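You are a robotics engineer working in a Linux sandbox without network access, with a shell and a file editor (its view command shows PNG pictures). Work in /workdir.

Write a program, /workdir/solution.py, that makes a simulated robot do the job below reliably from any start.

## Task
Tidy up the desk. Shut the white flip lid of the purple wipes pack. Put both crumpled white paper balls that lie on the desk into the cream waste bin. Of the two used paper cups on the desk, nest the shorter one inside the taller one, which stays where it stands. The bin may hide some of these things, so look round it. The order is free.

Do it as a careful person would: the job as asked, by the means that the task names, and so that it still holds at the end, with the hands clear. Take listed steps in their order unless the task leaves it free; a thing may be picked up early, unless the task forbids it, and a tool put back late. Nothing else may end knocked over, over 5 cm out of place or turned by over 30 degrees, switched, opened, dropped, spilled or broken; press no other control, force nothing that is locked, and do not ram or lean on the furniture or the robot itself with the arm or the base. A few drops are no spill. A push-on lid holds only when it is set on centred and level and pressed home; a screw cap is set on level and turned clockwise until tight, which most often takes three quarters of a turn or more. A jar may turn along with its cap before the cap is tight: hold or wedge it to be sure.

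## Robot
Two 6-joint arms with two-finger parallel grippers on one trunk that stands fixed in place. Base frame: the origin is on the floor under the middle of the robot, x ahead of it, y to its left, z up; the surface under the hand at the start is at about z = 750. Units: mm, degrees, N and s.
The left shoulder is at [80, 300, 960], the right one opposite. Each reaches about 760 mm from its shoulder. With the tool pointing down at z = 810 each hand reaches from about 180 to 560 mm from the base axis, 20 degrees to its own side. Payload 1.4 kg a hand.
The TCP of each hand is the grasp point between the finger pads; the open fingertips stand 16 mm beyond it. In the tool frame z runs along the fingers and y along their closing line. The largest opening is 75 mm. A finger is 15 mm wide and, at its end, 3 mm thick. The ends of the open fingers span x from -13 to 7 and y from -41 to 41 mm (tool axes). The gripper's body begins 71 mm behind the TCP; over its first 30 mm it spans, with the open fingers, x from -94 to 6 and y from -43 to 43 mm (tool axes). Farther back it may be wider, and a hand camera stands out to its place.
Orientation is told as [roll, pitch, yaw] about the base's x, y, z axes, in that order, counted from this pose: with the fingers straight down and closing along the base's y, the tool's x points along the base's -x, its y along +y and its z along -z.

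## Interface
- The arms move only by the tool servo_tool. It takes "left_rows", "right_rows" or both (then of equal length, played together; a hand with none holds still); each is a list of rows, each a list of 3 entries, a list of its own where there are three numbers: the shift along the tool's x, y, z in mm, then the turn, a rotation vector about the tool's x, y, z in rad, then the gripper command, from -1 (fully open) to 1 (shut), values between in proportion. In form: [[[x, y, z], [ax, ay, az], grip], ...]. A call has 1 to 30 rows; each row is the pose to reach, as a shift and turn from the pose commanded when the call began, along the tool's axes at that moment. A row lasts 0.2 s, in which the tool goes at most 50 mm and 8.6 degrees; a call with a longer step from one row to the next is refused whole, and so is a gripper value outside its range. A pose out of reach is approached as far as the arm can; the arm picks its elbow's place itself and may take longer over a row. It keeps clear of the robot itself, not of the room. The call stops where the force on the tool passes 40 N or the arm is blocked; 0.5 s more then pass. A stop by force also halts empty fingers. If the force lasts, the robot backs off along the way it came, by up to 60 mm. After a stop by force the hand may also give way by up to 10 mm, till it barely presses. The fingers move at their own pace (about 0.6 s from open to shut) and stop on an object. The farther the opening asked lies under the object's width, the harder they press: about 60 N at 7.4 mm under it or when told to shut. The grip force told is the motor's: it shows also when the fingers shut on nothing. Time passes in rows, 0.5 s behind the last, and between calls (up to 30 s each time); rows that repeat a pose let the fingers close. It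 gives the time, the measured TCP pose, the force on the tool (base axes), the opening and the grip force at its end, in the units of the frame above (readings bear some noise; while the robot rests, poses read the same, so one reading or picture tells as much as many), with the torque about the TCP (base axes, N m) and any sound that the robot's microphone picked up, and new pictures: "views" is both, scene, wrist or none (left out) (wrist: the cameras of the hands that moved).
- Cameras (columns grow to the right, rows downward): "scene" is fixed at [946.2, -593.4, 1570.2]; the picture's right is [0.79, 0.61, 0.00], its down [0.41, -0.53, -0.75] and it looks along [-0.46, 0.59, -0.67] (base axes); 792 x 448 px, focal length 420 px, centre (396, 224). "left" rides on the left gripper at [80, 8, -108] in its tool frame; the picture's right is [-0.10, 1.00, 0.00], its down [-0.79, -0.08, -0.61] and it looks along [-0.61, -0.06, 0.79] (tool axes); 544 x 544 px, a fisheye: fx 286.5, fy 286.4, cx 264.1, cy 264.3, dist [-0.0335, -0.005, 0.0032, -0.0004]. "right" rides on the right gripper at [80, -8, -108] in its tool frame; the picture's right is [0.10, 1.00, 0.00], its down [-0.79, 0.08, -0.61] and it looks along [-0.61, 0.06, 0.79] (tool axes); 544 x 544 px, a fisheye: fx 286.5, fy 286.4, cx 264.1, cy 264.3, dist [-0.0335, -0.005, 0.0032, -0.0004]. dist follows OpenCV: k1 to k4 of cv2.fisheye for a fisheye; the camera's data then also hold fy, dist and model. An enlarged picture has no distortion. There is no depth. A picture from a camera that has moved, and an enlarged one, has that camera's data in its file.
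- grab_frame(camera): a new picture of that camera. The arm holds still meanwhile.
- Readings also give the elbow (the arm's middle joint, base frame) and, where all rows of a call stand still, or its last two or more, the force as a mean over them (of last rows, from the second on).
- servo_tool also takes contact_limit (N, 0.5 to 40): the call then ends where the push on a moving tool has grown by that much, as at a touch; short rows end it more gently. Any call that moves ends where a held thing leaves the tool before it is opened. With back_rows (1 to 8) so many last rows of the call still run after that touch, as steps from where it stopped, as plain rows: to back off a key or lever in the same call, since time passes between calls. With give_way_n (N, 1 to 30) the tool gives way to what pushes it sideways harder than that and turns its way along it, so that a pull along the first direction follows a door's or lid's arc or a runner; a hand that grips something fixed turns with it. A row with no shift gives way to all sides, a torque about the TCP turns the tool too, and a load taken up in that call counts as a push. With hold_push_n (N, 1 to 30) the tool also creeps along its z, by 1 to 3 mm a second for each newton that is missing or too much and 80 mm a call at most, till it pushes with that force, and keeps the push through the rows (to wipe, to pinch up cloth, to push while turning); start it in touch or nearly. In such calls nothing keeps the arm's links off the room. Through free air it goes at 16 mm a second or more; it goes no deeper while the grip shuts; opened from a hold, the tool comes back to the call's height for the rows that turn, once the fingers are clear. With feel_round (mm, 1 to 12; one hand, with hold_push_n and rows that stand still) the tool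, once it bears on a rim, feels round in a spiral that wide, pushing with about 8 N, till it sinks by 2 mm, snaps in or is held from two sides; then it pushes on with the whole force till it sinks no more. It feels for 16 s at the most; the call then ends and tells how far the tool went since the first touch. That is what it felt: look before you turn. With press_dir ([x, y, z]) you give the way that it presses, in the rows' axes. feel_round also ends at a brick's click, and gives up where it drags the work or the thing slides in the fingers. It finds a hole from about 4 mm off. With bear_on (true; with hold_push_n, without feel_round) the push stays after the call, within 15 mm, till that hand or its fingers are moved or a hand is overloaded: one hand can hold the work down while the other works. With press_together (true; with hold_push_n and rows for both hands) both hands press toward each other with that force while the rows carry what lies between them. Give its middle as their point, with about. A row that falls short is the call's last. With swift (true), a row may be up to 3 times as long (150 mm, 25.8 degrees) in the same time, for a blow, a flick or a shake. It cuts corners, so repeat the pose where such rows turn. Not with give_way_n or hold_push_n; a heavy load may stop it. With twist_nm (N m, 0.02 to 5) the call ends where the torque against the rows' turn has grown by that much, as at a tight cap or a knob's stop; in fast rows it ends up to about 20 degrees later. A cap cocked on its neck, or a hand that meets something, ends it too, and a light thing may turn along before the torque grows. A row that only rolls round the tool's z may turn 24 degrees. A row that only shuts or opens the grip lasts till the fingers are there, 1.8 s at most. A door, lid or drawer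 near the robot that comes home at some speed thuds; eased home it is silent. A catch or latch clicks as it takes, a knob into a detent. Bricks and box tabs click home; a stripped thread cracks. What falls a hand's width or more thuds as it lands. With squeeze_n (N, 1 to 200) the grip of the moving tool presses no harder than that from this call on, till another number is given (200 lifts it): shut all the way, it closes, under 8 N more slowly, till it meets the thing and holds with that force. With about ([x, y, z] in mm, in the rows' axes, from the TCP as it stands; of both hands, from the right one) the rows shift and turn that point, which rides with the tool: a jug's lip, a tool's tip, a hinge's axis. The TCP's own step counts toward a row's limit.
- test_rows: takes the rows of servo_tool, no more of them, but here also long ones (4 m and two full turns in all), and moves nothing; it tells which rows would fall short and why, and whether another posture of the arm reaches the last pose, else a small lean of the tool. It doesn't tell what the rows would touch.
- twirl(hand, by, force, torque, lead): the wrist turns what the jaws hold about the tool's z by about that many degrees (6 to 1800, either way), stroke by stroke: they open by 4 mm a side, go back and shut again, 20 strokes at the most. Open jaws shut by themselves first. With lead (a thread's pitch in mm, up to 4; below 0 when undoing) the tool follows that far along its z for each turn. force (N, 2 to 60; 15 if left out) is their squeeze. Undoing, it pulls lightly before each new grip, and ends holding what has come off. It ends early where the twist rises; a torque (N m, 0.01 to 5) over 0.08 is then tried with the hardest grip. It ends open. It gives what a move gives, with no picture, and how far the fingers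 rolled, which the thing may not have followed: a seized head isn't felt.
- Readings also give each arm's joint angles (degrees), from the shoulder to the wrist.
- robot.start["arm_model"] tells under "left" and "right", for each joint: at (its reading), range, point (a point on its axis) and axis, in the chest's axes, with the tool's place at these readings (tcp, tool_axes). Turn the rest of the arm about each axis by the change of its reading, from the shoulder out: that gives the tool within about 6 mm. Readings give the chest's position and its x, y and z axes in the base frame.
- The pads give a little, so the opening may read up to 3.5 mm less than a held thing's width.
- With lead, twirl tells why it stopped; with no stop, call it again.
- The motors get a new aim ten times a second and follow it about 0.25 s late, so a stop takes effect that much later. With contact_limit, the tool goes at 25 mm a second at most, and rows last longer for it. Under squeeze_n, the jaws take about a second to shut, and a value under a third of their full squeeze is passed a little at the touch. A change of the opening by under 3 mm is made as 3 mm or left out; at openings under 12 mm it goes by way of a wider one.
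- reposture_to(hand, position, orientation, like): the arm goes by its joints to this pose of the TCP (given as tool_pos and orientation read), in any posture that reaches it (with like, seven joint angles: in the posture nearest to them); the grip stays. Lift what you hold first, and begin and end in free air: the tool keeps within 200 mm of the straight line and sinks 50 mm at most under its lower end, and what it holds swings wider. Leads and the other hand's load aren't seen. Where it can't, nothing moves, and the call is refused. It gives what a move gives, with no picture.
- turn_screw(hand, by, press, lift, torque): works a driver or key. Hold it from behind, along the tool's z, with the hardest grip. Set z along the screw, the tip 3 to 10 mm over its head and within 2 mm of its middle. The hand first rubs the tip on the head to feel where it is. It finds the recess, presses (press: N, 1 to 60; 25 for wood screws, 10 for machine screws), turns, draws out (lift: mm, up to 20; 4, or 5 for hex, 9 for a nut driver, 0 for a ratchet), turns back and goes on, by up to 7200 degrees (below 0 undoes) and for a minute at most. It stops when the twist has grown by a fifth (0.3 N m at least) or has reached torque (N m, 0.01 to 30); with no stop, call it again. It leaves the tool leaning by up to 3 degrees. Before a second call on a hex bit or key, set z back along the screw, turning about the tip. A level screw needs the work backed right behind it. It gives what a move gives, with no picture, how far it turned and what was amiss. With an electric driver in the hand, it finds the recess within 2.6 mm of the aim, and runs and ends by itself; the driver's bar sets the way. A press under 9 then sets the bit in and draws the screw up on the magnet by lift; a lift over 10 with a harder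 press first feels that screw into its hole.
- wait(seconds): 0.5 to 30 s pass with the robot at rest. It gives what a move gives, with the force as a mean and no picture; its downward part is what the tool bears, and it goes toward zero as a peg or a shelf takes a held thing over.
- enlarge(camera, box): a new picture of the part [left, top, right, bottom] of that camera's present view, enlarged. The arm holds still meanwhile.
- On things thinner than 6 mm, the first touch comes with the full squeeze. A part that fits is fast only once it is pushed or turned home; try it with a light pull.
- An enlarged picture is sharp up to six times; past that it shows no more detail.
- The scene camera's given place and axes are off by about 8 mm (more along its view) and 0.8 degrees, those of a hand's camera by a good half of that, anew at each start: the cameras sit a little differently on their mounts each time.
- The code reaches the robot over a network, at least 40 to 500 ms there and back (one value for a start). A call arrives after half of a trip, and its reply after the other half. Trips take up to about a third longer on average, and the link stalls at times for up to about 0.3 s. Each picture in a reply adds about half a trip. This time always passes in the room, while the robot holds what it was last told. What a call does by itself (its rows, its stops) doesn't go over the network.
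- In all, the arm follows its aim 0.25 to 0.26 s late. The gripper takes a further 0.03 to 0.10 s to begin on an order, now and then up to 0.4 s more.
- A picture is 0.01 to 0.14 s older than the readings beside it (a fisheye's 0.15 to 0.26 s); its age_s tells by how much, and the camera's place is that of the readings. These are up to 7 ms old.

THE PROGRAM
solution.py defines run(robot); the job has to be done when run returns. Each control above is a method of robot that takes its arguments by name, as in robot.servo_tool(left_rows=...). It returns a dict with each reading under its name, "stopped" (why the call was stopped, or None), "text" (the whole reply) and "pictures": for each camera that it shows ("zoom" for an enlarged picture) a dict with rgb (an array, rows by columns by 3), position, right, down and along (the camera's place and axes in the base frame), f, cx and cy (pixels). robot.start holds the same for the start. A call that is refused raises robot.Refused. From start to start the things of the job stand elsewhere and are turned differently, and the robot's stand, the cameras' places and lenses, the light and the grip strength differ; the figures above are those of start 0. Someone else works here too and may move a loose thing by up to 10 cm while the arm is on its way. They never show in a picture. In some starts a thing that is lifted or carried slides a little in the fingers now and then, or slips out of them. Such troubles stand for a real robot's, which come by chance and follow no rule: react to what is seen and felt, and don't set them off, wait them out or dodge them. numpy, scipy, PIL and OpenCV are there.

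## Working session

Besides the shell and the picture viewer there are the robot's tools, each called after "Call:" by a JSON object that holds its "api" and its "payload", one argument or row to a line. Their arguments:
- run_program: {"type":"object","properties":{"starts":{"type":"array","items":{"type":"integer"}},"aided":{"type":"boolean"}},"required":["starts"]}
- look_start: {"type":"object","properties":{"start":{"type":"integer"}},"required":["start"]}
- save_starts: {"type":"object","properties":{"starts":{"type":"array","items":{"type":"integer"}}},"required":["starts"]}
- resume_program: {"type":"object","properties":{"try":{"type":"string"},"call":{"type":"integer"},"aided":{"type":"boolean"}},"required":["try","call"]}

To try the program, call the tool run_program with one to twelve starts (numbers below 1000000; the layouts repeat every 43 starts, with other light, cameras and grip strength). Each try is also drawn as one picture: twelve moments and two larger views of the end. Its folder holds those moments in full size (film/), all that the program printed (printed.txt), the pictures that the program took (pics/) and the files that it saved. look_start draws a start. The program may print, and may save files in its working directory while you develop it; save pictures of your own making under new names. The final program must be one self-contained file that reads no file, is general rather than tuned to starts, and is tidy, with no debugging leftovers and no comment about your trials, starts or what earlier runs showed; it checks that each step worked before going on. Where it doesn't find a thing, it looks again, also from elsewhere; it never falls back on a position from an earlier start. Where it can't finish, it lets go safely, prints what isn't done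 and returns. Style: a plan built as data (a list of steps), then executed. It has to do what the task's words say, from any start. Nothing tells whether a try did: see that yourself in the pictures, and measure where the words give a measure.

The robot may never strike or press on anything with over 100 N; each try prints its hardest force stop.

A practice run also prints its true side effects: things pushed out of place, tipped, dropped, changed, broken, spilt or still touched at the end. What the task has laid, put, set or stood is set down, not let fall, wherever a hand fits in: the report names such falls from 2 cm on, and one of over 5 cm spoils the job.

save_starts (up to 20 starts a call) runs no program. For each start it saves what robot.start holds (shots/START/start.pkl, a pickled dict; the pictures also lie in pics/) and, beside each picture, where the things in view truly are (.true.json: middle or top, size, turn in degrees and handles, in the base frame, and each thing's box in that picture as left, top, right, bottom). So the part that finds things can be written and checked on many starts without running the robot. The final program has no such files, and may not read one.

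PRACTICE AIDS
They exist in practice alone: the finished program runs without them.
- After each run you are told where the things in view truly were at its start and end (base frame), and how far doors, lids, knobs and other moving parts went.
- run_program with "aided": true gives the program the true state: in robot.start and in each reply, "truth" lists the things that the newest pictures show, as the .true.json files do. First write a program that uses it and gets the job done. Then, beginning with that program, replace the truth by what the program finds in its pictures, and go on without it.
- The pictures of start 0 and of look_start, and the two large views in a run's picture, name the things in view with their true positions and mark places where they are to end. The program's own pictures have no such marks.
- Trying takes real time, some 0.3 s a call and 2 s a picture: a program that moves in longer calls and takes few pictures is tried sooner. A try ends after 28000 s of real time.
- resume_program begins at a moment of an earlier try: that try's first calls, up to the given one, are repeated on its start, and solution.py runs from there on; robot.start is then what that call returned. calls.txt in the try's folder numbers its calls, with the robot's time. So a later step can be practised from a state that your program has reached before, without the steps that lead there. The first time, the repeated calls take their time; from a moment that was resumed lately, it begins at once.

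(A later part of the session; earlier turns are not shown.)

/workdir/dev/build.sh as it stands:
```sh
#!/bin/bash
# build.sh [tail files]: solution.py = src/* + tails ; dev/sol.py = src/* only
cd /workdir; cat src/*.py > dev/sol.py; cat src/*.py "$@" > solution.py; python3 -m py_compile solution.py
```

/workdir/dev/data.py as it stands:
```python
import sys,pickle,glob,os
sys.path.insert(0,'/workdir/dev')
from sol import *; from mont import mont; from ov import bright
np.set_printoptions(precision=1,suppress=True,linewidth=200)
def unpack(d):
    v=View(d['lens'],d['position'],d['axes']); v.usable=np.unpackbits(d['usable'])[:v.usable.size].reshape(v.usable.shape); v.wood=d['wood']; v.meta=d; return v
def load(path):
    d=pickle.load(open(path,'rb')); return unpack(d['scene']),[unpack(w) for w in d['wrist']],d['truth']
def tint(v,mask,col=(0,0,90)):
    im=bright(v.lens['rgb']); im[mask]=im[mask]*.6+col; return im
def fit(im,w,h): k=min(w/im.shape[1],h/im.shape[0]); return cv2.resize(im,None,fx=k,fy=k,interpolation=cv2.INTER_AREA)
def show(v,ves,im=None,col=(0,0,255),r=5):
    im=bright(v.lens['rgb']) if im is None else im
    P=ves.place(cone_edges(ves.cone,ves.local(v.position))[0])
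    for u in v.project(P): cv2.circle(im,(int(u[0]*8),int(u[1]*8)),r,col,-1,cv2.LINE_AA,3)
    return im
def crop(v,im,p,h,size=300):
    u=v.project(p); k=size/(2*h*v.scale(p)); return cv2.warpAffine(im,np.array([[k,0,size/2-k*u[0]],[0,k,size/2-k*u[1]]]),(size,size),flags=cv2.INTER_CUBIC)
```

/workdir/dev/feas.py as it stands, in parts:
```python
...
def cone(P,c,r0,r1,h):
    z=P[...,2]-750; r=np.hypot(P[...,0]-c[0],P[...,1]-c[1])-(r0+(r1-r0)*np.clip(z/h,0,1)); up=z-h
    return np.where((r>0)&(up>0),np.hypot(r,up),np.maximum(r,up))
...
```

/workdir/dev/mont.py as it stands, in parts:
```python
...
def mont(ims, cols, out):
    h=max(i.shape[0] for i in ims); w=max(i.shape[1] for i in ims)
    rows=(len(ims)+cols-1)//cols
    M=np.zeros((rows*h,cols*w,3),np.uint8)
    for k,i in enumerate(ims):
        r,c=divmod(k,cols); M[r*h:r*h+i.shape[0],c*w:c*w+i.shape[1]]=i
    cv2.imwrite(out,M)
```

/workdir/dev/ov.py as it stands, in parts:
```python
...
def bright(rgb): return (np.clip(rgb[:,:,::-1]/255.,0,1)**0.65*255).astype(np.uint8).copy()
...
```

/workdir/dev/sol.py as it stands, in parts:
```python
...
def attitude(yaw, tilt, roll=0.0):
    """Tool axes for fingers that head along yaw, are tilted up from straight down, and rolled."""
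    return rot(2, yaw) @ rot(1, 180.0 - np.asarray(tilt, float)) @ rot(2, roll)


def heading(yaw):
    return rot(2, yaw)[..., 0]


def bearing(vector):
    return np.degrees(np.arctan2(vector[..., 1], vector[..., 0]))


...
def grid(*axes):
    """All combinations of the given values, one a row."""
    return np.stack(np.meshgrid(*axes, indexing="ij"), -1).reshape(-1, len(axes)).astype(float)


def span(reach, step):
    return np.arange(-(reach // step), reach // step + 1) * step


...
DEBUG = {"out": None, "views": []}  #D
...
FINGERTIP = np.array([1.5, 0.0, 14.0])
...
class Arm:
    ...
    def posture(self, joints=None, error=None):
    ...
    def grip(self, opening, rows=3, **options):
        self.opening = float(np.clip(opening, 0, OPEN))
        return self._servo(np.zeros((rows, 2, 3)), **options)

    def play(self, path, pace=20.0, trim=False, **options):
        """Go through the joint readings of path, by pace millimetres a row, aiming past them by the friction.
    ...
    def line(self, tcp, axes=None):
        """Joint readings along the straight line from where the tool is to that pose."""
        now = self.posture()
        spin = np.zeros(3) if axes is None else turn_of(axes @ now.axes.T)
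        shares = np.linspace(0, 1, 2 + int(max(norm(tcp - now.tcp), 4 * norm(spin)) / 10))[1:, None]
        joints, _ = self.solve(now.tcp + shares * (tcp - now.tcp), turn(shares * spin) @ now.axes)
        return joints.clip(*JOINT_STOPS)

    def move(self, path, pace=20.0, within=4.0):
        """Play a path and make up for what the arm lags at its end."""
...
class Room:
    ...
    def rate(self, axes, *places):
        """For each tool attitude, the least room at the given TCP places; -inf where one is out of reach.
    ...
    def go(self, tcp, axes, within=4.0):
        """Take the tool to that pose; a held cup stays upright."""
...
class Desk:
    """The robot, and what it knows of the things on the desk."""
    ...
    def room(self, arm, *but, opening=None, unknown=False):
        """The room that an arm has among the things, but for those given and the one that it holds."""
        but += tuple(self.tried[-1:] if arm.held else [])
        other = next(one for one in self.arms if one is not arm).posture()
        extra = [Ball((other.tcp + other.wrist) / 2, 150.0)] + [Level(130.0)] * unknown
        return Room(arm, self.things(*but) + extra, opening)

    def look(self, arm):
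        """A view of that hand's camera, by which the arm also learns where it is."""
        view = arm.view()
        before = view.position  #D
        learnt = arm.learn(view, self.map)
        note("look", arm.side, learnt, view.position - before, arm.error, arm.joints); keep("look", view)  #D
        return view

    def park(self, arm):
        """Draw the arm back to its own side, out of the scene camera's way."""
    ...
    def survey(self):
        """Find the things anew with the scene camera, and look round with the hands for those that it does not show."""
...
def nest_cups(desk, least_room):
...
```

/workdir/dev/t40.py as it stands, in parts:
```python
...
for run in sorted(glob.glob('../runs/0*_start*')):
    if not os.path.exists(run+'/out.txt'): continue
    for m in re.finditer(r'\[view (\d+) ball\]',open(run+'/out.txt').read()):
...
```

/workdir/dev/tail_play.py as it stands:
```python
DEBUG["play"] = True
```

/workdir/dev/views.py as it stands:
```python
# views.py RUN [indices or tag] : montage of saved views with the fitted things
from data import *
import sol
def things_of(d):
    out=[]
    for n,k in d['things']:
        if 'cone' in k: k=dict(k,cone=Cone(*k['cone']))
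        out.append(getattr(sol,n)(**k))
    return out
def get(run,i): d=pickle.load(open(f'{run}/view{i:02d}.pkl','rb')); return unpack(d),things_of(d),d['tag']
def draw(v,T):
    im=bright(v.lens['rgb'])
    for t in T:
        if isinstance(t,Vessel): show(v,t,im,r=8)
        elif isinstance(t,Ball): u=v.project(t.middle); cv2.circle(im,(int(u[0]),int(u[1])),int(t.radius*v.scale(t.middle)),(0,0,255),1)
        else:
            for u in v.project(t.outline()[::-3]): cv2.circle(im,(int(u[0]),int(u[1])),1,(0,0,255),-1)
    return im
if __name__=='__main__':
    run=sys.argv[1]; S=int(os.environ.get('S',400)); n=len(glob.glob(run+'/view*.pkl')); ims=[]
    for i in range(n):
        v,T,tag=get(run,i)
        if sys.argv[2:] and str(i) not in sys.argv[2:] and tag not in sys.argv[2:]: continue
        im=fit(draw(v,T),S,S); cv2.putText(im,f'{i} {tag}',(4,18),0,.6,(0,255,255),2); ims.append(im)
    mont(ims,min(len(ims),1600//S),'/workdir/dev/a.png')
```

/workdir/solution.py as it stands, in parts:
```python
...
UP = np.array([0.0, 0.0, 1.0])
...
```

Call:
{"api": "run_program", "payload": {
  "starts": [31,32,34,35,36,37,38,39,40,41,42]
}}

```text
start 31: the program ran to its end; ended at 235 s after 136 calls; force stops 0; side effects: none; picture: runs/041_start31/film.png
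truly, at the start (base frame, mm): wipes lid middle [660.0, 254.0, 845.0], turned to 100.0 degrees (shut 0.0, open 150.0); paper ball middle [722.0, -248.0, 773.0]; waste bin middle [447.0, -35.0, 878.0], turned 7.0 degrees; paper ball middle [487.0, 255.0, 768.0]; used paper cup middle [595.0, -257.0, 799.0], turned 130.0 degrees; tall used paper cup middle [696.0, -85.0, 808.0], turned 47.0 degrees; wet wipe middle [660.0, 220.0, 799.0], its own corners [[592.0, 182.0, 798.0], [593.0, 253.0, 802.0], [728.0, 253.0, 802.0], [727.0, 182.0, 798.0]], 36% lying open; wet wipes pack middle [660.0, 220.0, 781.0], turned -90.0 degrees; charging plug middle [665.0, -419.0, 754.0], turned 90.0 degrees
truly, at the end (base frame, mm): wipes lid middle [662.0, 219.0, 816.0], turned to -0.0 degrees (shut 0.0, open 150.0); paper ball middle [395.0, -50.0, 784.0]; waste bin middle [447.0, -35.0, 878.0], turned 7.0 degrees; used paper cup middle [696.0, -85.0, 843.0], turned -179.0 degrees; tall used paper cup middle [696.0, -85.0, 808.0], turned 46.0 degrees
truly, parts that move: wipes lid turns from 0 (shut) to 150 (open) degrees: 100 at the start, -0 to 100 on the way, -0 at the end; small notebook cover turns from 0 (shut) to 175 (open) degrees: -0 at the start, -0 to -0 on the way, -0 at the end; earbud case lid turns from 0 (shut) to 105 (open) degrees: -0 at the start, -0 to -0 on the way, -0 at the end; shift key slides from 0 (shut) to 1 (open) mm: -0 at the start, -0 to -0 on the way, -0 at the end; caps key slides from 0 (shut) to 1 (open) mm: -0 at the start, -0 to -0 on the way, -0 at the end; click pad slides from 0 (shut) to 1 (open) mm: -0 at the start, -0 to -0 on the way, -0 at the end; space key slides from 0 (shut) to 1 (open) mm: -0 at the start, -0 to -0 on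 the way, -0 at the end; tab key slides from 0 (shut) to 1 (open) mm: -0 at the start, -0 to -0 on the way, -0 at the end
Could not put the other paper ball into the bin this time: there is too little room at a paper ball.
The desk is tidy.

start 32: the program ran to its end; ended at 229 s after 151 calls; force stops 0; side effects: none; picture: runs/041_start32/film.png
truly, at the start (base frame, mm): wipes lid middle [610.0, 204.0, 845.0], turned to 100.0 degrees (shut 0.0, open 150.0); paper ball middle [672.0, -298.0, 773.0]; waste bin middle [430.0, -50.0, 878.0], turned -90.0 degrees; paper ball middle [437.0, 205.0, 768.0]; used paper cup middle [364.0, -356.0, 799.0], turned -29.0 degrees; tall used paper cup middle [631.0, -99.0, 808.0], turned -104.0 degrees; wet wipe middle [610.0, 170.0, 799.0], its own corners [[542.0, 132.0, 798.0], [543.0, 203.0, 802.0], [678.0, 203.0, 802.0], [677.0, 132.0, 798.0]], 36% lying open; discarded note middle [454.0, -82.0, 754.0], its own corners [[403.0, -67.0, 754.0], [439.0, -133.0, 754.0], [506.0, -97.0, 754.0], [469.0, -30.0, 754.0]], 100% lying open; wet wipes pack middle [610.0, 170.0, 781.0], turned -90.0 degrees; binned tissue middle [425.0, -35.0, 765.0], its own corners [[383.0, 0.0, 795.0], [346.0, -88.0, 760.0], [468.0, -54.0, 786.0], [492.0, 19.0, 754.0]], 72% lying open; charging plug middle [615.0, -469.0, 754.0], turned 90.0 degrees; drinking bottle middle [805.0, -385.0, 845.0], turned -90.0 degrees; bottle cap middle [805.0, -387.0, 940.0], turned -90.0 degrees
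truly, at the end (base frame, mm): wipes lid middle [610.0, 169.0, 816.0], turned to -0.0 degrees (shut 0.0, open 150.0); paper ball middle [389.0, -103.0, 785.0]; waste bin middle [430.0, -50.0, 878.0], turned -90.0 degrees; paper ball middle [417.0, -46.0, 772.0]; used paper cup middle [632.0, -103.0, 842.0], turned 2.0 degrees; tall used paper cup middle [632.0, -103.0, 808.0], turned -111.0 degrees; binned tissue middle [427.0, -35.0, 763.0], its own corners [[386.0, 2.0, 795.0], [344.0, -86.0, 764.0], [473.0, -68.0, 794.0], [491.0, 19.0, 754.0]], 76% lying open; charging plug middle [615.0, -469.0, 754.0], turned 90.0 degrees
truly, parts that move: wipes lid turns from 0 (shut) to 150 (open) degrees: 100 at the start, -0 to 100 on the way, -0 at the end; small notebook cover turns from 0 (shut) to 175 (open) degrees: -0 at the start, -0 to -0 on the way, -0 at the end; earbud case lid turns from 0 (shut) to 105 (open) degrees: -0 at the start, -0 to -0 on the way, -0 at the end; ctrl key slides from 0 (shut) to 1 (open) mm: -0 at the start, -0 to -0 on the way, -0 at the end; shift key slides from 0 (shut) to 1 (open) mm: -0 at the start, -0 to -0 on the way, -0 at the end; caps key slides from 0 (shut) to 1 (open) mm: -0 at the start, -0 to -0 on the way, -0 at the end; forward arrow key slides from 0 (shut) to 1 (open) mm: -0 at the start, -0 to -0 on the way, -0 at the end; down arrow key slides from 0 (shut) to 1 (open) mm: -0 at the start, -0 to -0 on the way, -0 at the end
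The desk is tidy.

start 34: the program ran to its end; ended at 230 s after 147 calls; force stops 0; side effects: none; picture: runs/041_start34/film.png
truly, at the start (base frame, mm): wipes lid middle [660.0, 204.0, 845.0], turned to 100.0 degrees (shut 0.0, open 150.0); paper ball middle [722.0, -298.0, 773.0]; waste bin middle [510.0, -51.0, 878.0], turned 83.0 degrees; paper ball middle [487.0, 205.0, 768.0]; used paper cup middle [434.0, -244.0, 799.0], turned 95.0 degrees; tall used paper cup middle [807.0, -260.0, 808.0], turned 21.0 degrees; wet wipe middle [660.0, 170.0, 799.0], its own corners [[592.0, 132.0, 798.0], [593.0, 203.0, 802.0], [728.0, 203.0, 802.0], [727.0, 132.0, 798.0]], 36% lying open; wet wipes pack middle [660.0, 170.0, 781.0], turned -90.0 degrees; charging plug middle [665.0, -469.0, 754.0], turned 90.0 degrees
truly, at the end (base frame, mm): wipes lid middle [664.0, 168.0, 816.0], turned to -0.0 degrees (shut 0.0, open 150.0); waste bin middle [510.0, -51.0, 878.0], turned 83.0 degrees; used paper cup middle [805.0, -261.0, 843.0], turned 47.0 degrees; tall used paper cup middle [805.0, -261.0, 808.0], turned 25.0 degrees
truly, parts that move: wipes lid turns from 0 (shut) to 150 (open) degrees: 100 at the start, -0 to 100 on the way, -0 at the end; small notebook cover turns from 0 (shut) to 175 (open) degrees: -0 at the start, -0 to -0 on the way, -0 at the end; earbud case lid turns from 0 (shut) to 105 (open) degrees: -0 at the start, -0 to -0 on the way, -0 at the end; ctrl key slides from 0 (shut) to 1 (open) mm: -0 at the start, -0 to -0 on the way, -0 at the end; forward arrow key slides from 0 (shut) to 1 (open) mm: -0 at the start, -0 to -0 on the way, -0 at the end; down arrow key slides from 0 (shut) to 1 (open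) mm: -0 at the start, -0 to -0 on the way, -0 at the end; end key slides from 0 (shut) to 1 (open) mm: -0 at the start, -0 to -0 on the way, -0 at the end; up arrow key slides from 0 (shut) to 1 (open) mm: -0 at the start, -0 to -0 on the way, -0 at the end
The desk is tidy.

start 35: the program ran to its end; ended at 206 s after 141 calls; force stops 0; side effects: none; picture: runs/041_start35/film.png
truly, at the start (base frame, mm): wipes lid middle [660.0, 204.0, 845.0], turned to 100.0 degrees (shut 0.0, open 150.0); paper ball middle [722.0, -298.0, 773.0]; waste bin middle [492.0, -70.0, 878.0], turned 107.0 degrees; paper ball middle [487.0, 205.0, 768.0]; used paper cup middle [553.0, -301.0, 799.0], turned 106.0 degrees; tall used paper cup middle [702.0, -198.0, 808.0], turned 86.0 degrees; wet wipe middle [660.0, 170.0, 799.0], its own corners [[592.0, 132.0, 798.0], [593.0, 203.0, 802.0], [728.0, 203.0, 802.0], [727.0, 132.0, 798.0]], 36% lying open; wet wipes pack middle [660.0, 170.0, 781.0], turned -90.0 degrees; charging plug middle [665.0, -469.0, 754.0], turned 90.0 degrees
truly, at the end (base frame, mm): wipes lid middle [663.0, 168.0, 816.0], turned to -0.0 degrees (shut 0.0, open 150.0); waste bin middle [492.0, -70.0, 878.0], turned 107.0 degrees; used paper cup middle [701.0, -198.0, 843.0], turned 131.0 degrees; tall used paper cup middle [701.0, -198.0, 808.0], turned 86.0 degrees
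truly, parts that move: wipes lid turns from 0 (shut) to 150 (open) degrees: 100 at the start, -0 to 100 on the way, -0 at the end; small notebook cover turns from 0 (shut) to 175 (open) degrees: -0 at the start, -0 to -0 on the way, -0 at the end; earbud case lid turns from 0 (shut) to 105 (open) degrees: -0 at the start, -0 to -0 on the way, -0 at the end; shift key slides from 0 (shut) to 1 (open) mm: -0 at the start, -0 to -0 on the way, -0 at the end; second shift key slides from 0 (shut) to 1 (open) mm: -0 at the start, -0 to -0 on the way, -0 at the end; enter key slides from 0 (shut) to 1 (open) mm: -0 at the start, -0 to -0 on the way, -0 at the end; click pad slides from 0 (shut) to 1 (open) mm: -0 at the start, -0 to -0 on the way, -0 at the end; alt key slides from 0 (shut) to 1 (open) mm: -0 at the start, -0 to -0 on the way, -0 at the end
The desk is tidy.

start 36: the program ran to its end; ended at 201 s after 147 calls; force stops 0; side effects: none; picture: runs/041_start36/film.png
truly, at the start (base frame, mm): wipes lid middle [660.0, 254.0, 845.0], turned to 100.0 degrees (shut 0.0, open 150.0); paper ball middle [722.0, -248.0, 773.0]; waste bin middle [465.0, 15.0, 878.0], turned -100.0 degrees; paper ball middle [487.0, 255.0, 768.0]; used paper cup middle [528.0, -200.0, 799.0], turned 4.0 degrees; tall used paper cup middle [685.0, -95.0, 808.0], turned 102.0 degrees; wet wipe middle [660.0, 220.0, 799.0], its own corners [[592.0, 182.0, 798.0], [593.0, 253.0, 802.0], [728.0, 253.0, 802.0], [727.0, 182.0, 798.0]], 36% lying open; wet wipes pack middle [660.0, 220.0, 781.0], turned -90.0 degrees; binned tissue middle [463.0, 31.0, 765.0], its own corners [[428.0, 73.0, 796.0], [375.0, -7.0, 760.0], [501.0, 4.0, 786.0], [538.0, 72.0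, 754.0]], 72% lying open; discarded note middle [483.0, -21.0, 754.0], its own corners [[435.0, 3.0, 754.0], [459.0, -69.0, 754.0], [531.0, -45.0, 754.0], [507.0, 27.0, 754.0]], 100% lying open; charging plug middle [665.0, -419.0, 754.0], turned 90.0 degrees
truly, at the end (base frame, mm): wipes lid middle [665.0, 218.0, 816.0], turned to -0.0 degrees (shut 0.0, open 150.0); paper ball middle [432.0, 59.0, 783.0]; waste bin middle [465.0, 15.0, 878.0], turned -100.0 degrees; paper ball middle [478.0, 3.0, 772.0]; used paper cup middle [681.0, -98.0, 847.0], turned 19.0 degrees; tall used paper cup middle [682.0, -99.0, 808.0], turned 91.0 degrees; binned tissue middle [465.0, 30.0, 762.0], its own corners [[429.0, 87.0, 784.0], [375.0, -7.0, 765.0], [509.0, -14.0, 791.0], [537.0, 73.0, 754.0]], 78% lying open
truly, parts that move: wipes lid turns from 0 (shut) to 150 (open) degrees: 100 at the start, -0 to 100 on the way, -0 at the end; small notebook cover turns from 0 (shut) to 175 (open) degrees: -0 at the start, -0 to -0 on the way, -0 at the end; earbud case lid turns from 0 (shut) to 105 (open) degrees: -0 at the start, -0 to -0 on the way, -0 at the end; shift key slides from 0 (shut) to 1 (open) mm: -0 at the start, -0 to -0 on the way, -0 at the end; caps key slides from 0 (shut) to 1 (open) mm: -0 at the start, -0 to -0 on the way, -0 at the end; forward arrow key slides from 0 (shut) to 1 (open) mm: -0 at the start, -0 to -0 on the way, -0 at the end; down arrow key slides from 0 (shut) to 1 (open) mm: -0 at the start, -0 to -0 on the way, -0 at the end; click pad slides from 0 (shut) to 1 (open) mm: -0 at the start, -0 to -0 on the way, -0 at the end
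The desk is tidy.

start 37: the program ran to its end; ended at 280 s after 183 calls; force stops 0; side effects: none; picture: runs/041_start37/film.png
truly, at the start (base frame, mm): wipes lid middle [710.0, 154.0, 845.0], turned to 100.0 degrees (shut 0.0, open 150.0); paper ball middle [772.0, -348.0, 773.0]; waste bin middle [517.0, -76.0, 878.0], turned -180.0 degrees; paper ball middle [537.0, 155.0, 768.0]; used paper cup middle [578.0, -303.0, 799.0], turned 47.0 degrees; tall used paper cup middle [722.0, -215.0, 808.0], turned 121.0 degrees; discarded note middle [485.0, -100.0, 754.0], its own corners [[500.0, -49.0, 754.0], [434.0, -85.0, 754.0], [471.0, -152.0, 754.0], [537.0, -115.0, 754.0]], 100% lying open; binned tissue middle [532.0, -71.0, 765.0], its own corners [[567.0, -29.0, 795.0], [479.0, 8.0, 761.0], [513.0, -114.0, 786.0], [586.0, -137.0, 754.0]], 71% lying open; wet wipe middle [710.0, 120.0, 799.0], its own corners [[642.0, 82.0, 798.0], [643.0, 153.0, 802.0], [778.0, 153.0, 802.0], [777.0, 82.0, 798.0]], 36% lying open; wet wipes pack middle [710.0, 120.0, 781.0], turned -90.0 degrees; charging plug middle [715.0, -519.0, 754.0], turned 90.0 degrees
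truly, at the end (base frame, mm): wipes lid middle [710.0, 119.0, 816.0], turned to -0.0 degrees (shut 0.0, open 150.0); paper ball middle [516.0, -27.0, 778.0]; waste bin middle [517.0, -76.0, 878.0], turned -180.0 degrees; used paper cup middle [718.0, -218.0, 843.0], turned 66.0 degrees; tall used paper cup middle [718.0, -218.0, 808.0], turned 111.0 degrees; discarded note middle [486.0, -104.0, 754.0], its own corners [[503.0, -53.0, 754.0], [435.0, -88.0, 754.0], [470.0, -155.0, 754.0], [537.0, -121.0, 754.0]], 100% lying open
truly, parts that move: wipes lid turns from 0 (shut) to 150 (open) degrees: 100 at the start, -0 to 100 on the way, -0 at the end; small notebook cover turns from 0 (shut) to 175 (open) degrees: -0 at the start, -0 to -0 on the way, -0 at the end; earbud case lid turns from 0 (shut) to 105 (open) degrees: -0 at the start, -0 to -0 on the way, -0 at the end; forward arrow key slides from 0 (shut) to 1 (open) mm: -0 at the start, -0 to -0 on the way, -0 at the end; down arrow key slides from 0 (shut) to 1 (open) mm: -0 at the start, -0 to -0 on the way, -0 at the end; up arrow key slides from 0 (shut) to 1 (open) mm: -0 at the start, -0 to -0 on the way, -0 at the end; back arrow key slides from 0 (shut) to 1 (open) mm: -0 at the start, -0 to -0 on the way, -0 at the end; ctrl key slides from 0 (shut) to 1 (open) mm: -0 at the start, -0 to -0 on the way, -0 at the end
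The desk is tidy.

start 38: the program ran to its end; ended at 292 s after 180 calls; force stops 0; side effects: none; picture: runs/041_start38/film.png
truly, at the start (base frame, mm): wipes lid middle [710.0, 254.0, 845.0], turned to 100.0 degrees (shut 0.0, open 150.0); paper ball middle [772.0, -248.0, 773.0]; waste bin middle [530.0, 0.0, 878.0], turned -90.0 degrees; paper ball middle [537.0, 255.0, 768.0]; used paper cup middle [628.0, -195.0, 799.0], turned -10.0 degrees; tall used paper cup middle [749.0, -97.0, 808.0], turned -133.0 degrees; binned tissue middle [525.0, 15.0, 765.0], its own corners [[483.0, 50.0, 795.0], [446.0, -38.0, 760.0], [568.0, -4.0, 786.0], [592.0, 69.0, 754.0]], 72% lying open; wet wipe middle [710.0, 220.0, 799.0], its own corners [[642.0, 182.0, 798.0], [643.0, 253.0, 802.0], [778.0, 253.0, 802.0], [777.0, 182.0, 798.0]], 36% lying open; wet wipes pack middle [710.0, 220.0, 781.0], turned -90.0 degrees; charging plug middle [715.0, -419.0, 754.0], turned 90.0 degrees
truly, at the end (base frame, mm): wipes lid middle [710.0, 219.0, 816.0], turned to -0.0 degrees (shut 0.0, open 150.0); paper ball middle [499.0, -48.0, 780.0]; waste bin middle [530.0, 0.0, 878.0], turned -90.0 degrees; paper ball middle [503.0, 20.0, 772.0]; used paper cup middle [748.0, -96.0, 849.0], turned 14.0 degrees; tall used paper cup middle [748.0, -96.0, 808.0], turned -134.0 degrees
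truly, parts that move: wipes lid turns from 0 (shut) to 150 (open) degrees: 100 at the start, -0 to 100 on the way, -0 at the end; small notebook cover turns from 0 (shut) to 175 (open) degrees: -0 at the start, -0 to -0 on the way, -0 at the end; earbud case lid turns from 0 (shut) to 105 (open) degrees: -0 at the start, -0 to -0 on the way, -0 at the end; ctrl key slides from 0 (shut) to 1 (open) mm: -0 at the start, -0 to -0 on the way, -0 at the end; fn key slides from 0 (shut) to 1 (open) mm: -0 at the start, -0 to -0 on the way, -0 at the end; click pad slides from 0 (shut) to 1 (open) mm: -0 at the start, -0 to -0 on the way, -0 at the end; lock key slides from 0 (shut) to 1 (open) mm: -0 at the start, -0 to -0 on the way, -0 at the end; shift key slides from 0 (shut) to 1 (open) mm: -0 at the start, -0 to -0 on the way, -0 at the end
Could not put the other paper ball into the bin this time: there is too little room at a paper ball.
The desk is tidy.

start 39: the program ran to its end; ended at 223 s after 147 calls; force stops 0; side effects: none; picture: runs/041_start39/film.png
truly, at the start (base frame, mm): wipes lid middle [660.0, 254.0, 845.0], turned to 100.0 degrees (shut 0.0, open 150.0); paper ball middle [722.0, -248.0, 773.0]; waste bin middle [474.0, -20.0, 878.0], turned 44.0 degrees; paper ball middle [487.0, 255.0, 768.0]; used paper cup middle [554.0, -256.0, 799.0], turned -63.0 degrees; tall used paper cup middle [700.0, -53.0, 808.0], turned 4.0 degrees; wet wipe middle [660.0, 220.0, 799.0], its own corners [[592.0, 182.0, 798.0], [593.0, 253.0, 802.0], [728.0, 253.0, 802.0], [727.0, 182.0, 798.0]], 36% lying open; wet wipes pack middle [660.0, 220.0, 781.0], turned -90.0 degrees; binned tissue middle [466.0, -34.0, 765.0], its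 own corners [[471.0, -88.0, 795.0], [560.0, -54.0, 760.0], [450.0, 10.0, 786.0], [382.0, -23.0, 754.0]], 72% lying open; discarded note middle [480.0, 19.0, 754.0], its own corners [[505.0, -28.0, 754.0], [528.0, 44.0, 754.0], [456.0, 67.0, 754.0], [433.0, -5.0, 754.0]], 100% lying open; charging plug middle [665.0, -419.0, 754.0], turned 90.0 degrees
truly, at the end (base frame, mm): wipes lid middle [663.0, 218.0, 816.0], turned to -0.0 degrees (shut 0.0, open 150.0); paper ball middle [446.0, 6.0, 779.0]; waste bin middle [474.0, -20.0, 878.0], turned 44.0 degrees; used paper cup middle [699.0, -53.0, 843.0], turned -21.0 degrees; tall used paper cup middle [699.0, -52.0, 808.0], turned 1.0 degrees; binned tissue middle [472.0, -33.0, 762.0], its own corners [[472.0, -86.0, 796.0], [561.0, -56.0, 773.0], [478.0, 13.0, 774.0], [381.0, -22.0, 755.0]], 77% lying open
truly, parts that move: wipes lid turns from 0 (shut) to 150 (open) degrees: 100 at the start, -0 to 100 on the way, -0 at the end; small notebook cover turns from 0 (shut) to 175 (open) degrees: -0 at the start, -0 to -0 on the way, -0 at the end; earbud case lid turns from 0 (shut) to 105 (open) degrees: -0 at the start, -0 to -0 on the way, -0 at the end; ctrl key slides from 0 (shut) to 1 (open) mm: -0 at the start, -0 to -0 on the way, -0 at the end; fn key slides from 0 (shut) to 1 (open) mm: -0 at the start, -0 to -0 on the way, -0 at the end; shift key slides from 0 (shut) to 1 (open) mm: -0 at the start, -0 to -0 on the way, -0 at the end; forward arrow key slides from 0 (shut) to 1 (open) mm: -0 at the start, -0 to -0 on the way, -0 at the end; down arrow key slides from 0 (shut) to 1 (open) mm: -0 at the start, -0 to -0 on the way, -0 at the end
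The desk is tidy.

start 40: the program ran to its end; ended at 273 s after 151 calls; force stops 0; side effects: none; picture: runs/041_start40/film.png
truly, at the start (base frame, mm): wipes lid middle [610.0, 154.0, 845.0], turned to 100.0 degrees (shut 0.0, open 150.0); paper ball middle [672.0, -348.0, 773.0]; waste bin middle [434.0, -145.0, 878.0], turned 90.0 degrees; paper ball middle [437.0, 155.0, 768.0]; used paper cup middle [433.0, -425.0, 799.0], turned 121.0 degrees; tall used paper cup middle [631.0, -146.0, 808.0], turned -38.0 degrees; wet wipe middle [610.0, 120.0, 799.0], its own corners [[542.0, 82.0, 798.0], [543.0, 153.0, 802.0], [678.0, 153.0, 802.0], [677.0, 82.0, 798.0]], 36% lying open; charging plug middle [615.0, -519.0, 754.0], turned 90.0 degrees; wet wipes pack middle [610.0, 120.0, 781.0], turned -90.0 degrees; drinking bottle middle [805.0, -435.0, 845.0], turned -90.0 degrees; bottle cap middle [805.0, -437.0, 940.0], turned -90.0 degrees; small notebook cover middle [813.0, 283.0, 754.0], turned to -0.0 degrees (shut 0.0, open 175.0); small notebook middle [813.0, 283.0, 752.0], turned 39.0 degrees
truly, at the end (base frame, mm): wipes lid middle [612.0, 118.0, 816.0], turned to -0.0 degrees (shut 0.0, open 150.0); waste bin middle [434.0, -145.0, 878.0], turned 90.0 degrees; used paper cup middle [632.0, -150.0, 844.0], turned -179.0 degrees; tall used paper cup middle [632.0, -150.0, 808.0], turned -44.0 degrees; charging plug middle [615.0, -519.0, 754.0], turned 90.0 degrees
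truly, parts that move: wipes lid turns from 0 (shut) to 150 (open) degrees: 100 at the start, -0 to 100 on the way, -0 at the end; small notebook cover turns from 0 (shut) to 175 (open) degrees: -0 at the start, -0 to -0 on the way, -0 at the end; earbud case lid turns from 0 (shut) to 105 (open) degrees: -0 at the start, -0 to -0 on the way, -0 at the end; ctrl key slides from 0 (shut) to 1 (open) mm: -0 at the start, -0 to -0 on the way, -0 at the end; fn key slides from 0 (shut) to 1 (open) mm: -0 at the start, -0 to -0 on the way, -0 at the end; shift key slides from 0 (shut) to 1 (open) mm: -0 at the start, -0 to -0 on the way, -0 at the end; caps key slides from 0 (shut) to 1 (open) mm: -0 at the start, -0 to -0 on the way, -0 at the end; forward arrow key slides from 0 (shut) to 1 (open) mm: -0 at the start, -0 to -0 on the way, -0 at the end
Could not nest the short cup in the tall one this time: there is too little room at the cups.
Could not nest the short cup in the tall one this time: there is too little room at the cups.
The desk is tidy.

start 41: the program ran to its end; ended at 227 s after 152 calls; force stops 0; side effects: none; picture: runs/041_start41/film.png
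truly, at the start (base frame, mm): wipes lid middle [710.0, 154.0, 845.0], turned to 100.0 degrees (shut 0.0, open 150.0); paper ball middle [772.0, -348.0, 773.0]; waste bin middle [487.0, -99.0, 878.0], turned 178.0 degrees; paper ball middle [537.0, 155.0, 768.0]; used paper cup middle [691.0, -404.0, 799.0], turned 102.0 degrees; tall used paper cup middle [759.0, -194.0, 808.0], turned 30.0 degrees; discarded note middle [455.0, -122.0, 754.0], its own corners [[471.0, -71.0, 754.0], [403.0, -105.0, 754.0], [438.0, -173.0, 754.0], [506.0, -139.0, 754.0]], 100% lying open; wet wipe middle [710.0, 120.0, 799.0], its own corners [[642.0, 82.0, 798.0], [643.0, 153.0, 802.0], [778.0, 153.0, 802.0], [777.0, 82.0, 798.0]], 36% lying open; wet wipes pack middle [710.0, 120.0, 781.0], turned -90.0 degrees; charging plug middle [715.0, -519.0, 754.0], turned 90.0 degrees
truly, at the end (base frame, mm): wipes lid middle [710.0, 119.0, 816.0], turned to -0.0 degrees (shut 0.0, open 150.0); paper ball middle [463.0, -73.0, 781.0]; waste bin middle [487.0, -99.0, 878.0], turned 178.0 degrees; used paper cup middle [758.0, -194.0, 843.0], turned 144.0 degrees; tall used paper cup middle [758.0, -194.0, 808.0], turned 31.0 degrees; discarded note middle [454.0, -121.0, 754.0], its own corners [[470.0, -70.0, 754.0], [403.0, -104.0, 754.0], [437.0, -172.0, 754.0], [505.0, -138.0, 754.0]], 100% lying open; binned tissue middle [502.0, -96.0, 763.0], its own corners [[537.0, -55.0, 794.0], [455.0, -12.0, 767.0], [459.0, -142.0, 797.0], [555.0, -162.0, 754.0]], 78% lying open
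truly, parts that move: wipes lid turns from 0 (shut) to 150 (open) degrees: 100 at the start, -0 to 100 on the way, -0 at the end; small notebook cover turns from 0 (shut) to 175 (open) degrees: -0 at the start, -0 to -0 on the way, -0 at the end; earbud case lid turns from 0 (shut) to 105 (open) degrees: -0 at the start, -0 to -0 on the way, -0 at the end; forward arrow key slides from 0 (shut) to 1 (open) mm: -0 at the start, -0 to -0 on the way, -0 at the end; down arrow key slides from 0 (shut) to 1 (open) mm: -0 at the start, -0 to -0 on the way, -0 at the end; end key slides from 0 (shut) to 1 (open) mm: -0 at the start, -0 to -0 on the way, -0 at the end; up arrow key slides from 0 (shut) to 1 (open) mm: -0 at the start, -0 to -0 on the way, -0 at the end; click pad slides from 0 (shut) to 1 (open) mm: -0 at the start, -0 to -0 on the way, -0 at the end
Could not put the other paper ball into the bin this time: there is too little room at a paper ball.
The desk is tidy.

start 42: the program ran to its end; ended at 216 s after 142 calls; force stops 0; side effects: none; picture: runs/041_start42/film.png
truly, at the start (base frame, mm): wipes lid middle [610.0, 154.0, 845.0], turned to 100.0 degrees (shut 0.0, open 150.0); paper ball middle [672.0, -348.0, 773.0]; waste bin middle [443.0, -122.0, 878.0], turned -97.0 degrees; paper ball middle [437.0, 155.0, 768.0]; used paper cup middle [405.0, -442.0, 799.0], turned -103.0 degrees; tall used paper cup middle [642.0, -189.0, 808.0], turned -131.0 degrees; binned tissue middle [440.0, -106.0, 765.0], its own corners [[402.0, -66.0, 795.0], [355.0, -150.0, 759.0], [480.0, -130.0, 786.0], [512.0, -61.0, 754.0]], 71% lying open; wet wipe middle [610.0, 120.0, 799.0], its own corners [[542.0, 82.0, 798.0], [543.0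, 153.0, 802.0], [678.0, 153.0, 802.0], [677.0, 82.0, 798.0]], 36% lying open; wet wipes pack middle [610.0, 120.0, 781.0], turned -90.0 degrees; charging plug middle [615.0, -519.0, 754.0], turned 90.0 degrees; small notebook cover middle [813.0, 283.0, 754.0], turned to -0.0 degrees (shut 0.0, open 175.0); small notebook middle [813.0, 283.0, 752.0], turned 39.0 degrees
truly, at the end (base frame, mm): wipes lid middle [613.0, 118.0, 816.0], turned to -0.0 degrees (shut 0.0, open 150.0); paper ball middle [385.0, -154.0, 784.0]; waste bin middle [443.0, -122.0, 878.0], turned -97.0 degrees; used paper cup middle [640.0, -191.0, 843.0], turned -56.0 degrees; tall used paper cup middle [640.0, -192.0, 808.0], turned -123.0 degrees; binned tissue middle [442.0, -106.0, 763.0], its own corners [[406.0, -64.0, 796.0], [354.0, -148.0, 764.0], [482.0, -136.0, 789.0], [512.0, -60.0, 754.0]], 75% lying open
truly, parts that move: wipes lid turns from 0 (shut) to 150 (open) degrees: 100 at the start, -0 to 100 on the way, -0 at the end; small notebook cover turns from 0 (shut) to 175 (open) degrees: -0 at the start, -0 to -0 on the way, -0 at the end; earbud case lid turns from 0 (shut) to 105 (open) degrees: -0 at the start, -0 to -0 on the way, -0 at the end; second shift key slides from 0 (shut) to 1 (open) mm: -0 at the start, -0 to -0 on the way, -0 at the end; click pad slides from 0 (shut) to 1 (open) mm: -0 at the start, -0 to -0 on the way, -0 at the end; space key slides from 0 (shut) to 1 (open) mm: -0 at the start, -0 to -0 on the way, -0 at the end; enter key slides from 0 (shut) to 1 (open) mm: -0 at the start, -0 to -0 on the way, -0 at the end; backspace key slides from 0 (shut) to 1 (open) mm: -0 at the start, -0 to -0 on the way, -0 at the end
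The desk is tidy.
```

View /workdir/runs/041_start34/film.png

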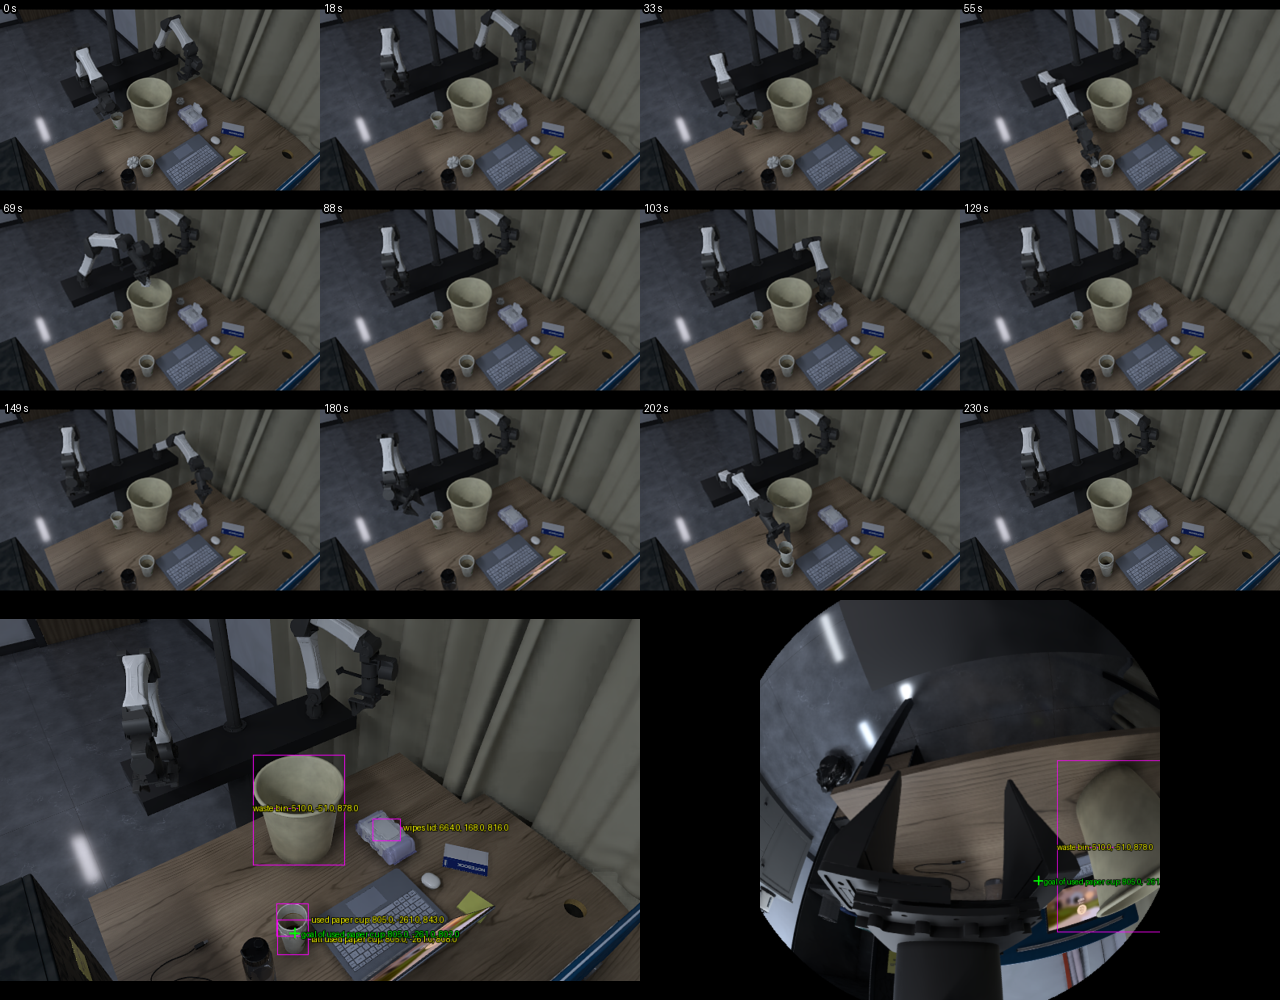

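```bash
cd /workdir; cp solution.py dev/good_041.py; ls runs/041_start34/film; cd dev; cat > t46.py <<'EOF'
from views import *
import re
ims=[]
for run in sorted(glob.glob(sys.argv[1])):
    for m in re.finditer(r'\[view (\d+) dropped\]',open(run+'/out.txt').read()):
        v,T,tag=get(run,int(m[1])); im=crop(v,bright(v.lens['rgb']),T[0].foot+UP*60,200,200); cv2.putText(im,run.split('_start')[1],(4,16),0,.5,(0,255,255),1); ims.append(im)
mont(ims,8,'/workdir/dev/a.png')
EOF
python3 t46.py '../runs/041*'
```

```text
00_0s.png
01_18s.png
02_33s.png
03_55s.png
04_69s.png
05_88s.png
06_103s.png
07_129s.png
08_149s.png
09_180s.png
10_202s.png
11_230s.png
```

View /workdir/dev/a.png

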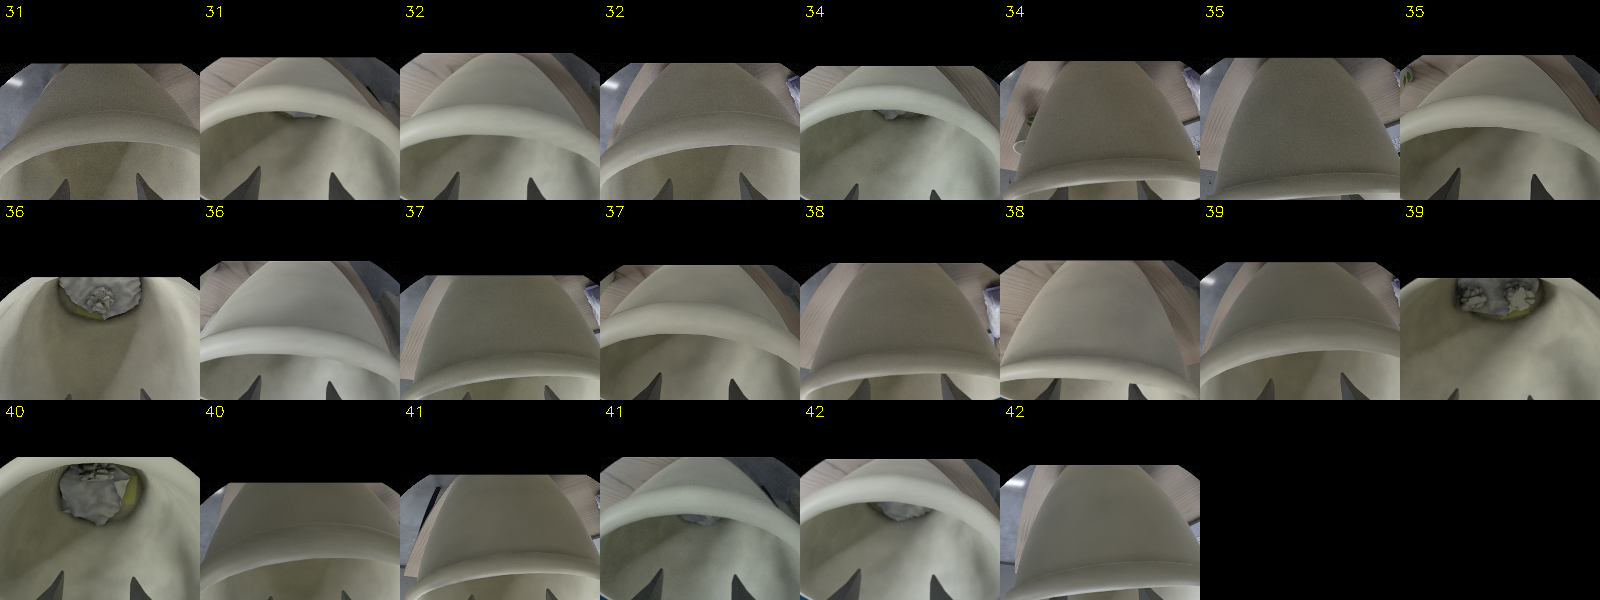

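```bash
cd /workdir; cat > dev/tail_press.py <<'EOF'
def run(robot):
    DEBUG["out"] = open("out.txt", "w")
    desk = Desk(robot); desk.survey(); nest_cups(desk, 8)
    arm = desk.arms[1]; st = desk.tall; print("stack height", st.cone.height)
    axes = attitude(*grid(span(85, 2.5), np.arange(60, 89, 2)).T)
    def at(axes, h): return st.foot + UP * (st.cone.height + h) + 4 * heading(bearing(axes[..., 2])) - axes @ FINGERTIP
    rating = desk.room(arm, st, opening=68).rate(axes, at(axes, 25), at(axes, -40)); a = axes[np.argmax(np.minimum(rating, 20) + 10 * axes[:, 2, 2])]
    arm.grip(66); desk.room(arm).go(at(a, 30), a); desk.look(arm)
    for h in (12, 0, -10, -20, -30, -40):
        r = arm.play(arm.line(at(a, h), a), pace=3)
        print(h, arm.posture().tcp - at(a, 0), r["right_force"], r["stopped"], [(t["name"], t["centre"]) for t in robot.grab_frame(camera="scene")["truth"] if "cup" in t["name"]])
    arm.move(arm.line(at(a, 40), a), pace=5, within=10); desk.park(arm)
EOF
bash dev/build.sh dev/tail_press.py
```

```text
(no output)
```

Call:
{"api": "run_program", "payload": {
  "starts": [23],
  "aided": true
}}

```text
start 23: the program ran to its end; ended at 130 s after 84 calls; force stops 0; side effects: none; picture: runs/042_start23/film.png
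truly, at the start (base frame, mm): wipes lid middle [660.0, 204.0, 845.0], turned to 100.0 degrees (shut 0.0, open 150.0); paper ball middle [722.0, -298.0, 773.0]; waste bin middle [443.0, -32.0, 878.0], turned -84.0 degrees; paper ball middle [487.0, 205.0, 768.0]; used paper cup middle [410.0, -358.0, 799.0], turned -84.0 degrees; tall used paper cup middle [672.0, -202.0, 808.0], turned 63.0 degrees; wet wipe middle [660.0, 170.0, 799.0], its own corners [[592.0, 132.0, 798.0], [593.0, 203.0, 802.0], [728.0, 203.0, 802.0], [727.0, 132.0, 798.0]], 36% lying open; binned tissue middle [436.0, -17.0, 765.0], its own corners [[391.0, 14.0, 795.0], [363.0, -78.0, 760.0], [481.0, -33.0, 786.0], [498.0, 42.0, 754.0]], 72% lying open; wet wipes pack middle [660.0, 170.0, 781.0], turned -90.0 degrees; charging plug middle [665.0, -469.0, 754.0], turned 90.0 degrees
truly, at the end (base frame, mm): wipes lid middle [660.0, 204.0, 845.0], turned to 100.0 degrees (shut 0.0, open 150.0); paper ball middle [722.0, -298.0, 773.0]; waste bin middle [443.0, -32.0, 878.0], turned -84.0 degrees; paper ball middle [487.0, 205.0, 768.0]; used paper cup middle [677.0, -201.0, 848.0], turned -110.0 degrees; tall used paper cup middle [676.0, -201.0, 808.0], turned 64.0 degrees; binned tissue middle [436.0, -17.0, 765.0], its own corners [[391.0, 14.0, 795.0], [363.0, -78.0, 760.0], [481.0, -33.0, 786.0], [498.0, 42.0, 754.0]], 72% lying open
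truly, parts that move: wipes lid turns from 0 (shut) to 150 (open) degrees: 100 at the start, 100 to 100 on the way, 100 at the end; small notebook cover turns from 0 (shut) to 175 (open) degrees: -0 at the start, -0 to -0 on the way, -0 at the end; earbud case lid turns from 0 (shut) to 105 (open) degrees: -0 at the start, -0 to -0 on the way, -0 at the end; ctrl key slides from 0 (shut) to 1 (open) mm: -0 at the start, -0 to -0 on the way, -0 at the end; fn key slides from 0 (shut) to 1 (open) mm: -0 at the start, -0 to -0 on the way, -0 at the end; second shift key slides from 0 (shut) to 1 (open) mm: -0 at the start, -0 to -0 on the way, -0 at the end; click pad slides from 0 (shut) to 1 (open) mm: -0 at the start, -0 to -0 on the way, -0 at the end; enter key slides from 0 (shut) to 1 (open) mm: -0 at the start, -0 to -0 on the way, -0 at the end
stack height 148.0
12 [-0.  -2.9 10.5] [0.6, 0.9, 2.2] None [('used paper cup', [672.0, -202.0, 848.0]), ('tall used paper cup', [672.0, -202.0, 808.0])]
0 [1.7 1.3 6.4] [-3.0, -0.5, 2.9] None [('used paper cup', [673.0, -201.0, 848.0]), ('tall used paper cup', [672.0, -201.0, 808.0])]
-10 [3.5 2.4 5.8] [-2.9, -0.1, 3.8] None [('used paper cup', [674.0, -200.0, 849.0]), ('tall used paper cup', [673.0, -201.0, 808.0])]
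-20 [ 5.1 -0.7  4.7] [-3.3, -0.7, 5.4] None [('used paper cup', [676.0, -201.0, 849.0]), ('tall used paper cup', [674.0, -201.0, 808.0])]
-30 [6.  0.4 4.2] [-3.3, -0.7, 5.6] None [('used paper cup', [677.0, -201.0, 848.0]), ('tall used paper cup', [675.0, -201.0, 808.0])]
-40 [9.9 1.6 3.8] [-3.9, -0.8, 5.7] None [('used paper cup', [681.0, -200.0, 849.0]), ('tall used paper cup', [678.0, -201.0, 809.0])]
```

```bash
cd /workdir; bash dev/build.sh dev/tail_play.py; cat > dev/t47.py <<'EOF'
import glob,re,sys,numpy as np
for run in sorted(glob.glob(sys.argv[1])):
    try: L=open(run+'/out.txt').read().splitlines()
    except Exception: continue
    prev={}; ev=[]; stroke=False
    for l in L:
        if l.startswith('stroke [') or l.startswith('roll '): stroke=True
        if l.startswith('survey'):
            cur={}
            for n,a in re.findall(r"\('(\w+)', array\(\[([^\]]*)\]",l):
                p=np.array([float(x) for x in a.split(',')]); k=n+('%d'%round(p[2]) if n=='Vessel' else ('far' if p[1]<0 else 'near') if n=='Ball' else '')
                cur[k]=p
            for k in cur:
                if k in prev and np.hypot(*(cur[k]-prev[k])[:2])>12 and not stroke: ev.append((k,(cur[k]-prev[k])[:2].round().tolist()))
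            prev=cur; stroke=False
        if l.startswith('FAILED') and 'too little room' not in l: ev.append(l[7:].split(' ',6)[-1][-50:])
        if l.startswith('seen'):
            d=[float(x) for x in re.findall(r'-?\d+\.\d*',l)]
            if np.hypot(*d[:2])>12: ev.append(('seen',d[:2]))
        if l.startswith('gripped') and not 23<float(l.split()[1])<45: ev.append(l)
    if ev: print(run[5:],ev[:6])
EOF
python3 dev/t47.py 'runs/0[2-9]*'; python3 dev/t47.py 'runs/01[78]*'; grep -h "^gripped" runs/04*/out.txt | awk '{print $2}' | sort -n | tr '\n' ' '; grep -h "^press" runs/04*/out.txt runs/035*/out.txt| grep True | awk '{print $2}' | sort -n | uniq -c
```

```text
021_start30 [('Vessel799', [217.0, 205.0]), 'all one the short cup does not sit in the tall one']
021_start8 ['tall one the right arm was held up: it lags behind', ('Vessel878', [-0.0, 12.0]), ('Vessel808', [-15.0, -4.0])]
017_start11 [('Vessel799', [-196.0, -110.0]), ('Vessel808', [193.0, 109.0])]
017_start12 ["pack the lid's catch did not click", ('Pack', [-45.0, 6.0]), 'pack the lid is not where it was', 'pack the lid is not where it was', 'pack the lid is not where it was', 'pack the lid is not where it was']
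017_start5 ["pack the lid's catch did not click", 'tall one the cups do not keep their places', 'tall one the cups do not keep their places', 'tall one the cups do not keep their places', 'tall one the cups do not keep their places', 'tall one the short cup is not where it was']
018_start16 ['gripped 22.6']
26.3 26.4 26.5 26.5 26.5 26.6 26.7 26.9 26.9 27.1 27.2 27.2 27.2 27.4 27.4 27.4 27.5 32.2 32.8 35.3 36.0 36.4 37.6 37.8 37.9 38.0 38.0 38.1 38.4 38.5 38.7 38.8 39.2 39.3      15 14
      5 26
      3 40
      2 55Traceback (most recent call last):
  File "/workdir/dev/t47.py", line 19, in <module>
    if np.hypot(*d[:2])>12: ev.append(('seen',d[:2]))
       ~~~~~~~~^^^^^^^^
TypeError: hypot() takes from 2 to 3 positional arguments but 0 were given
```

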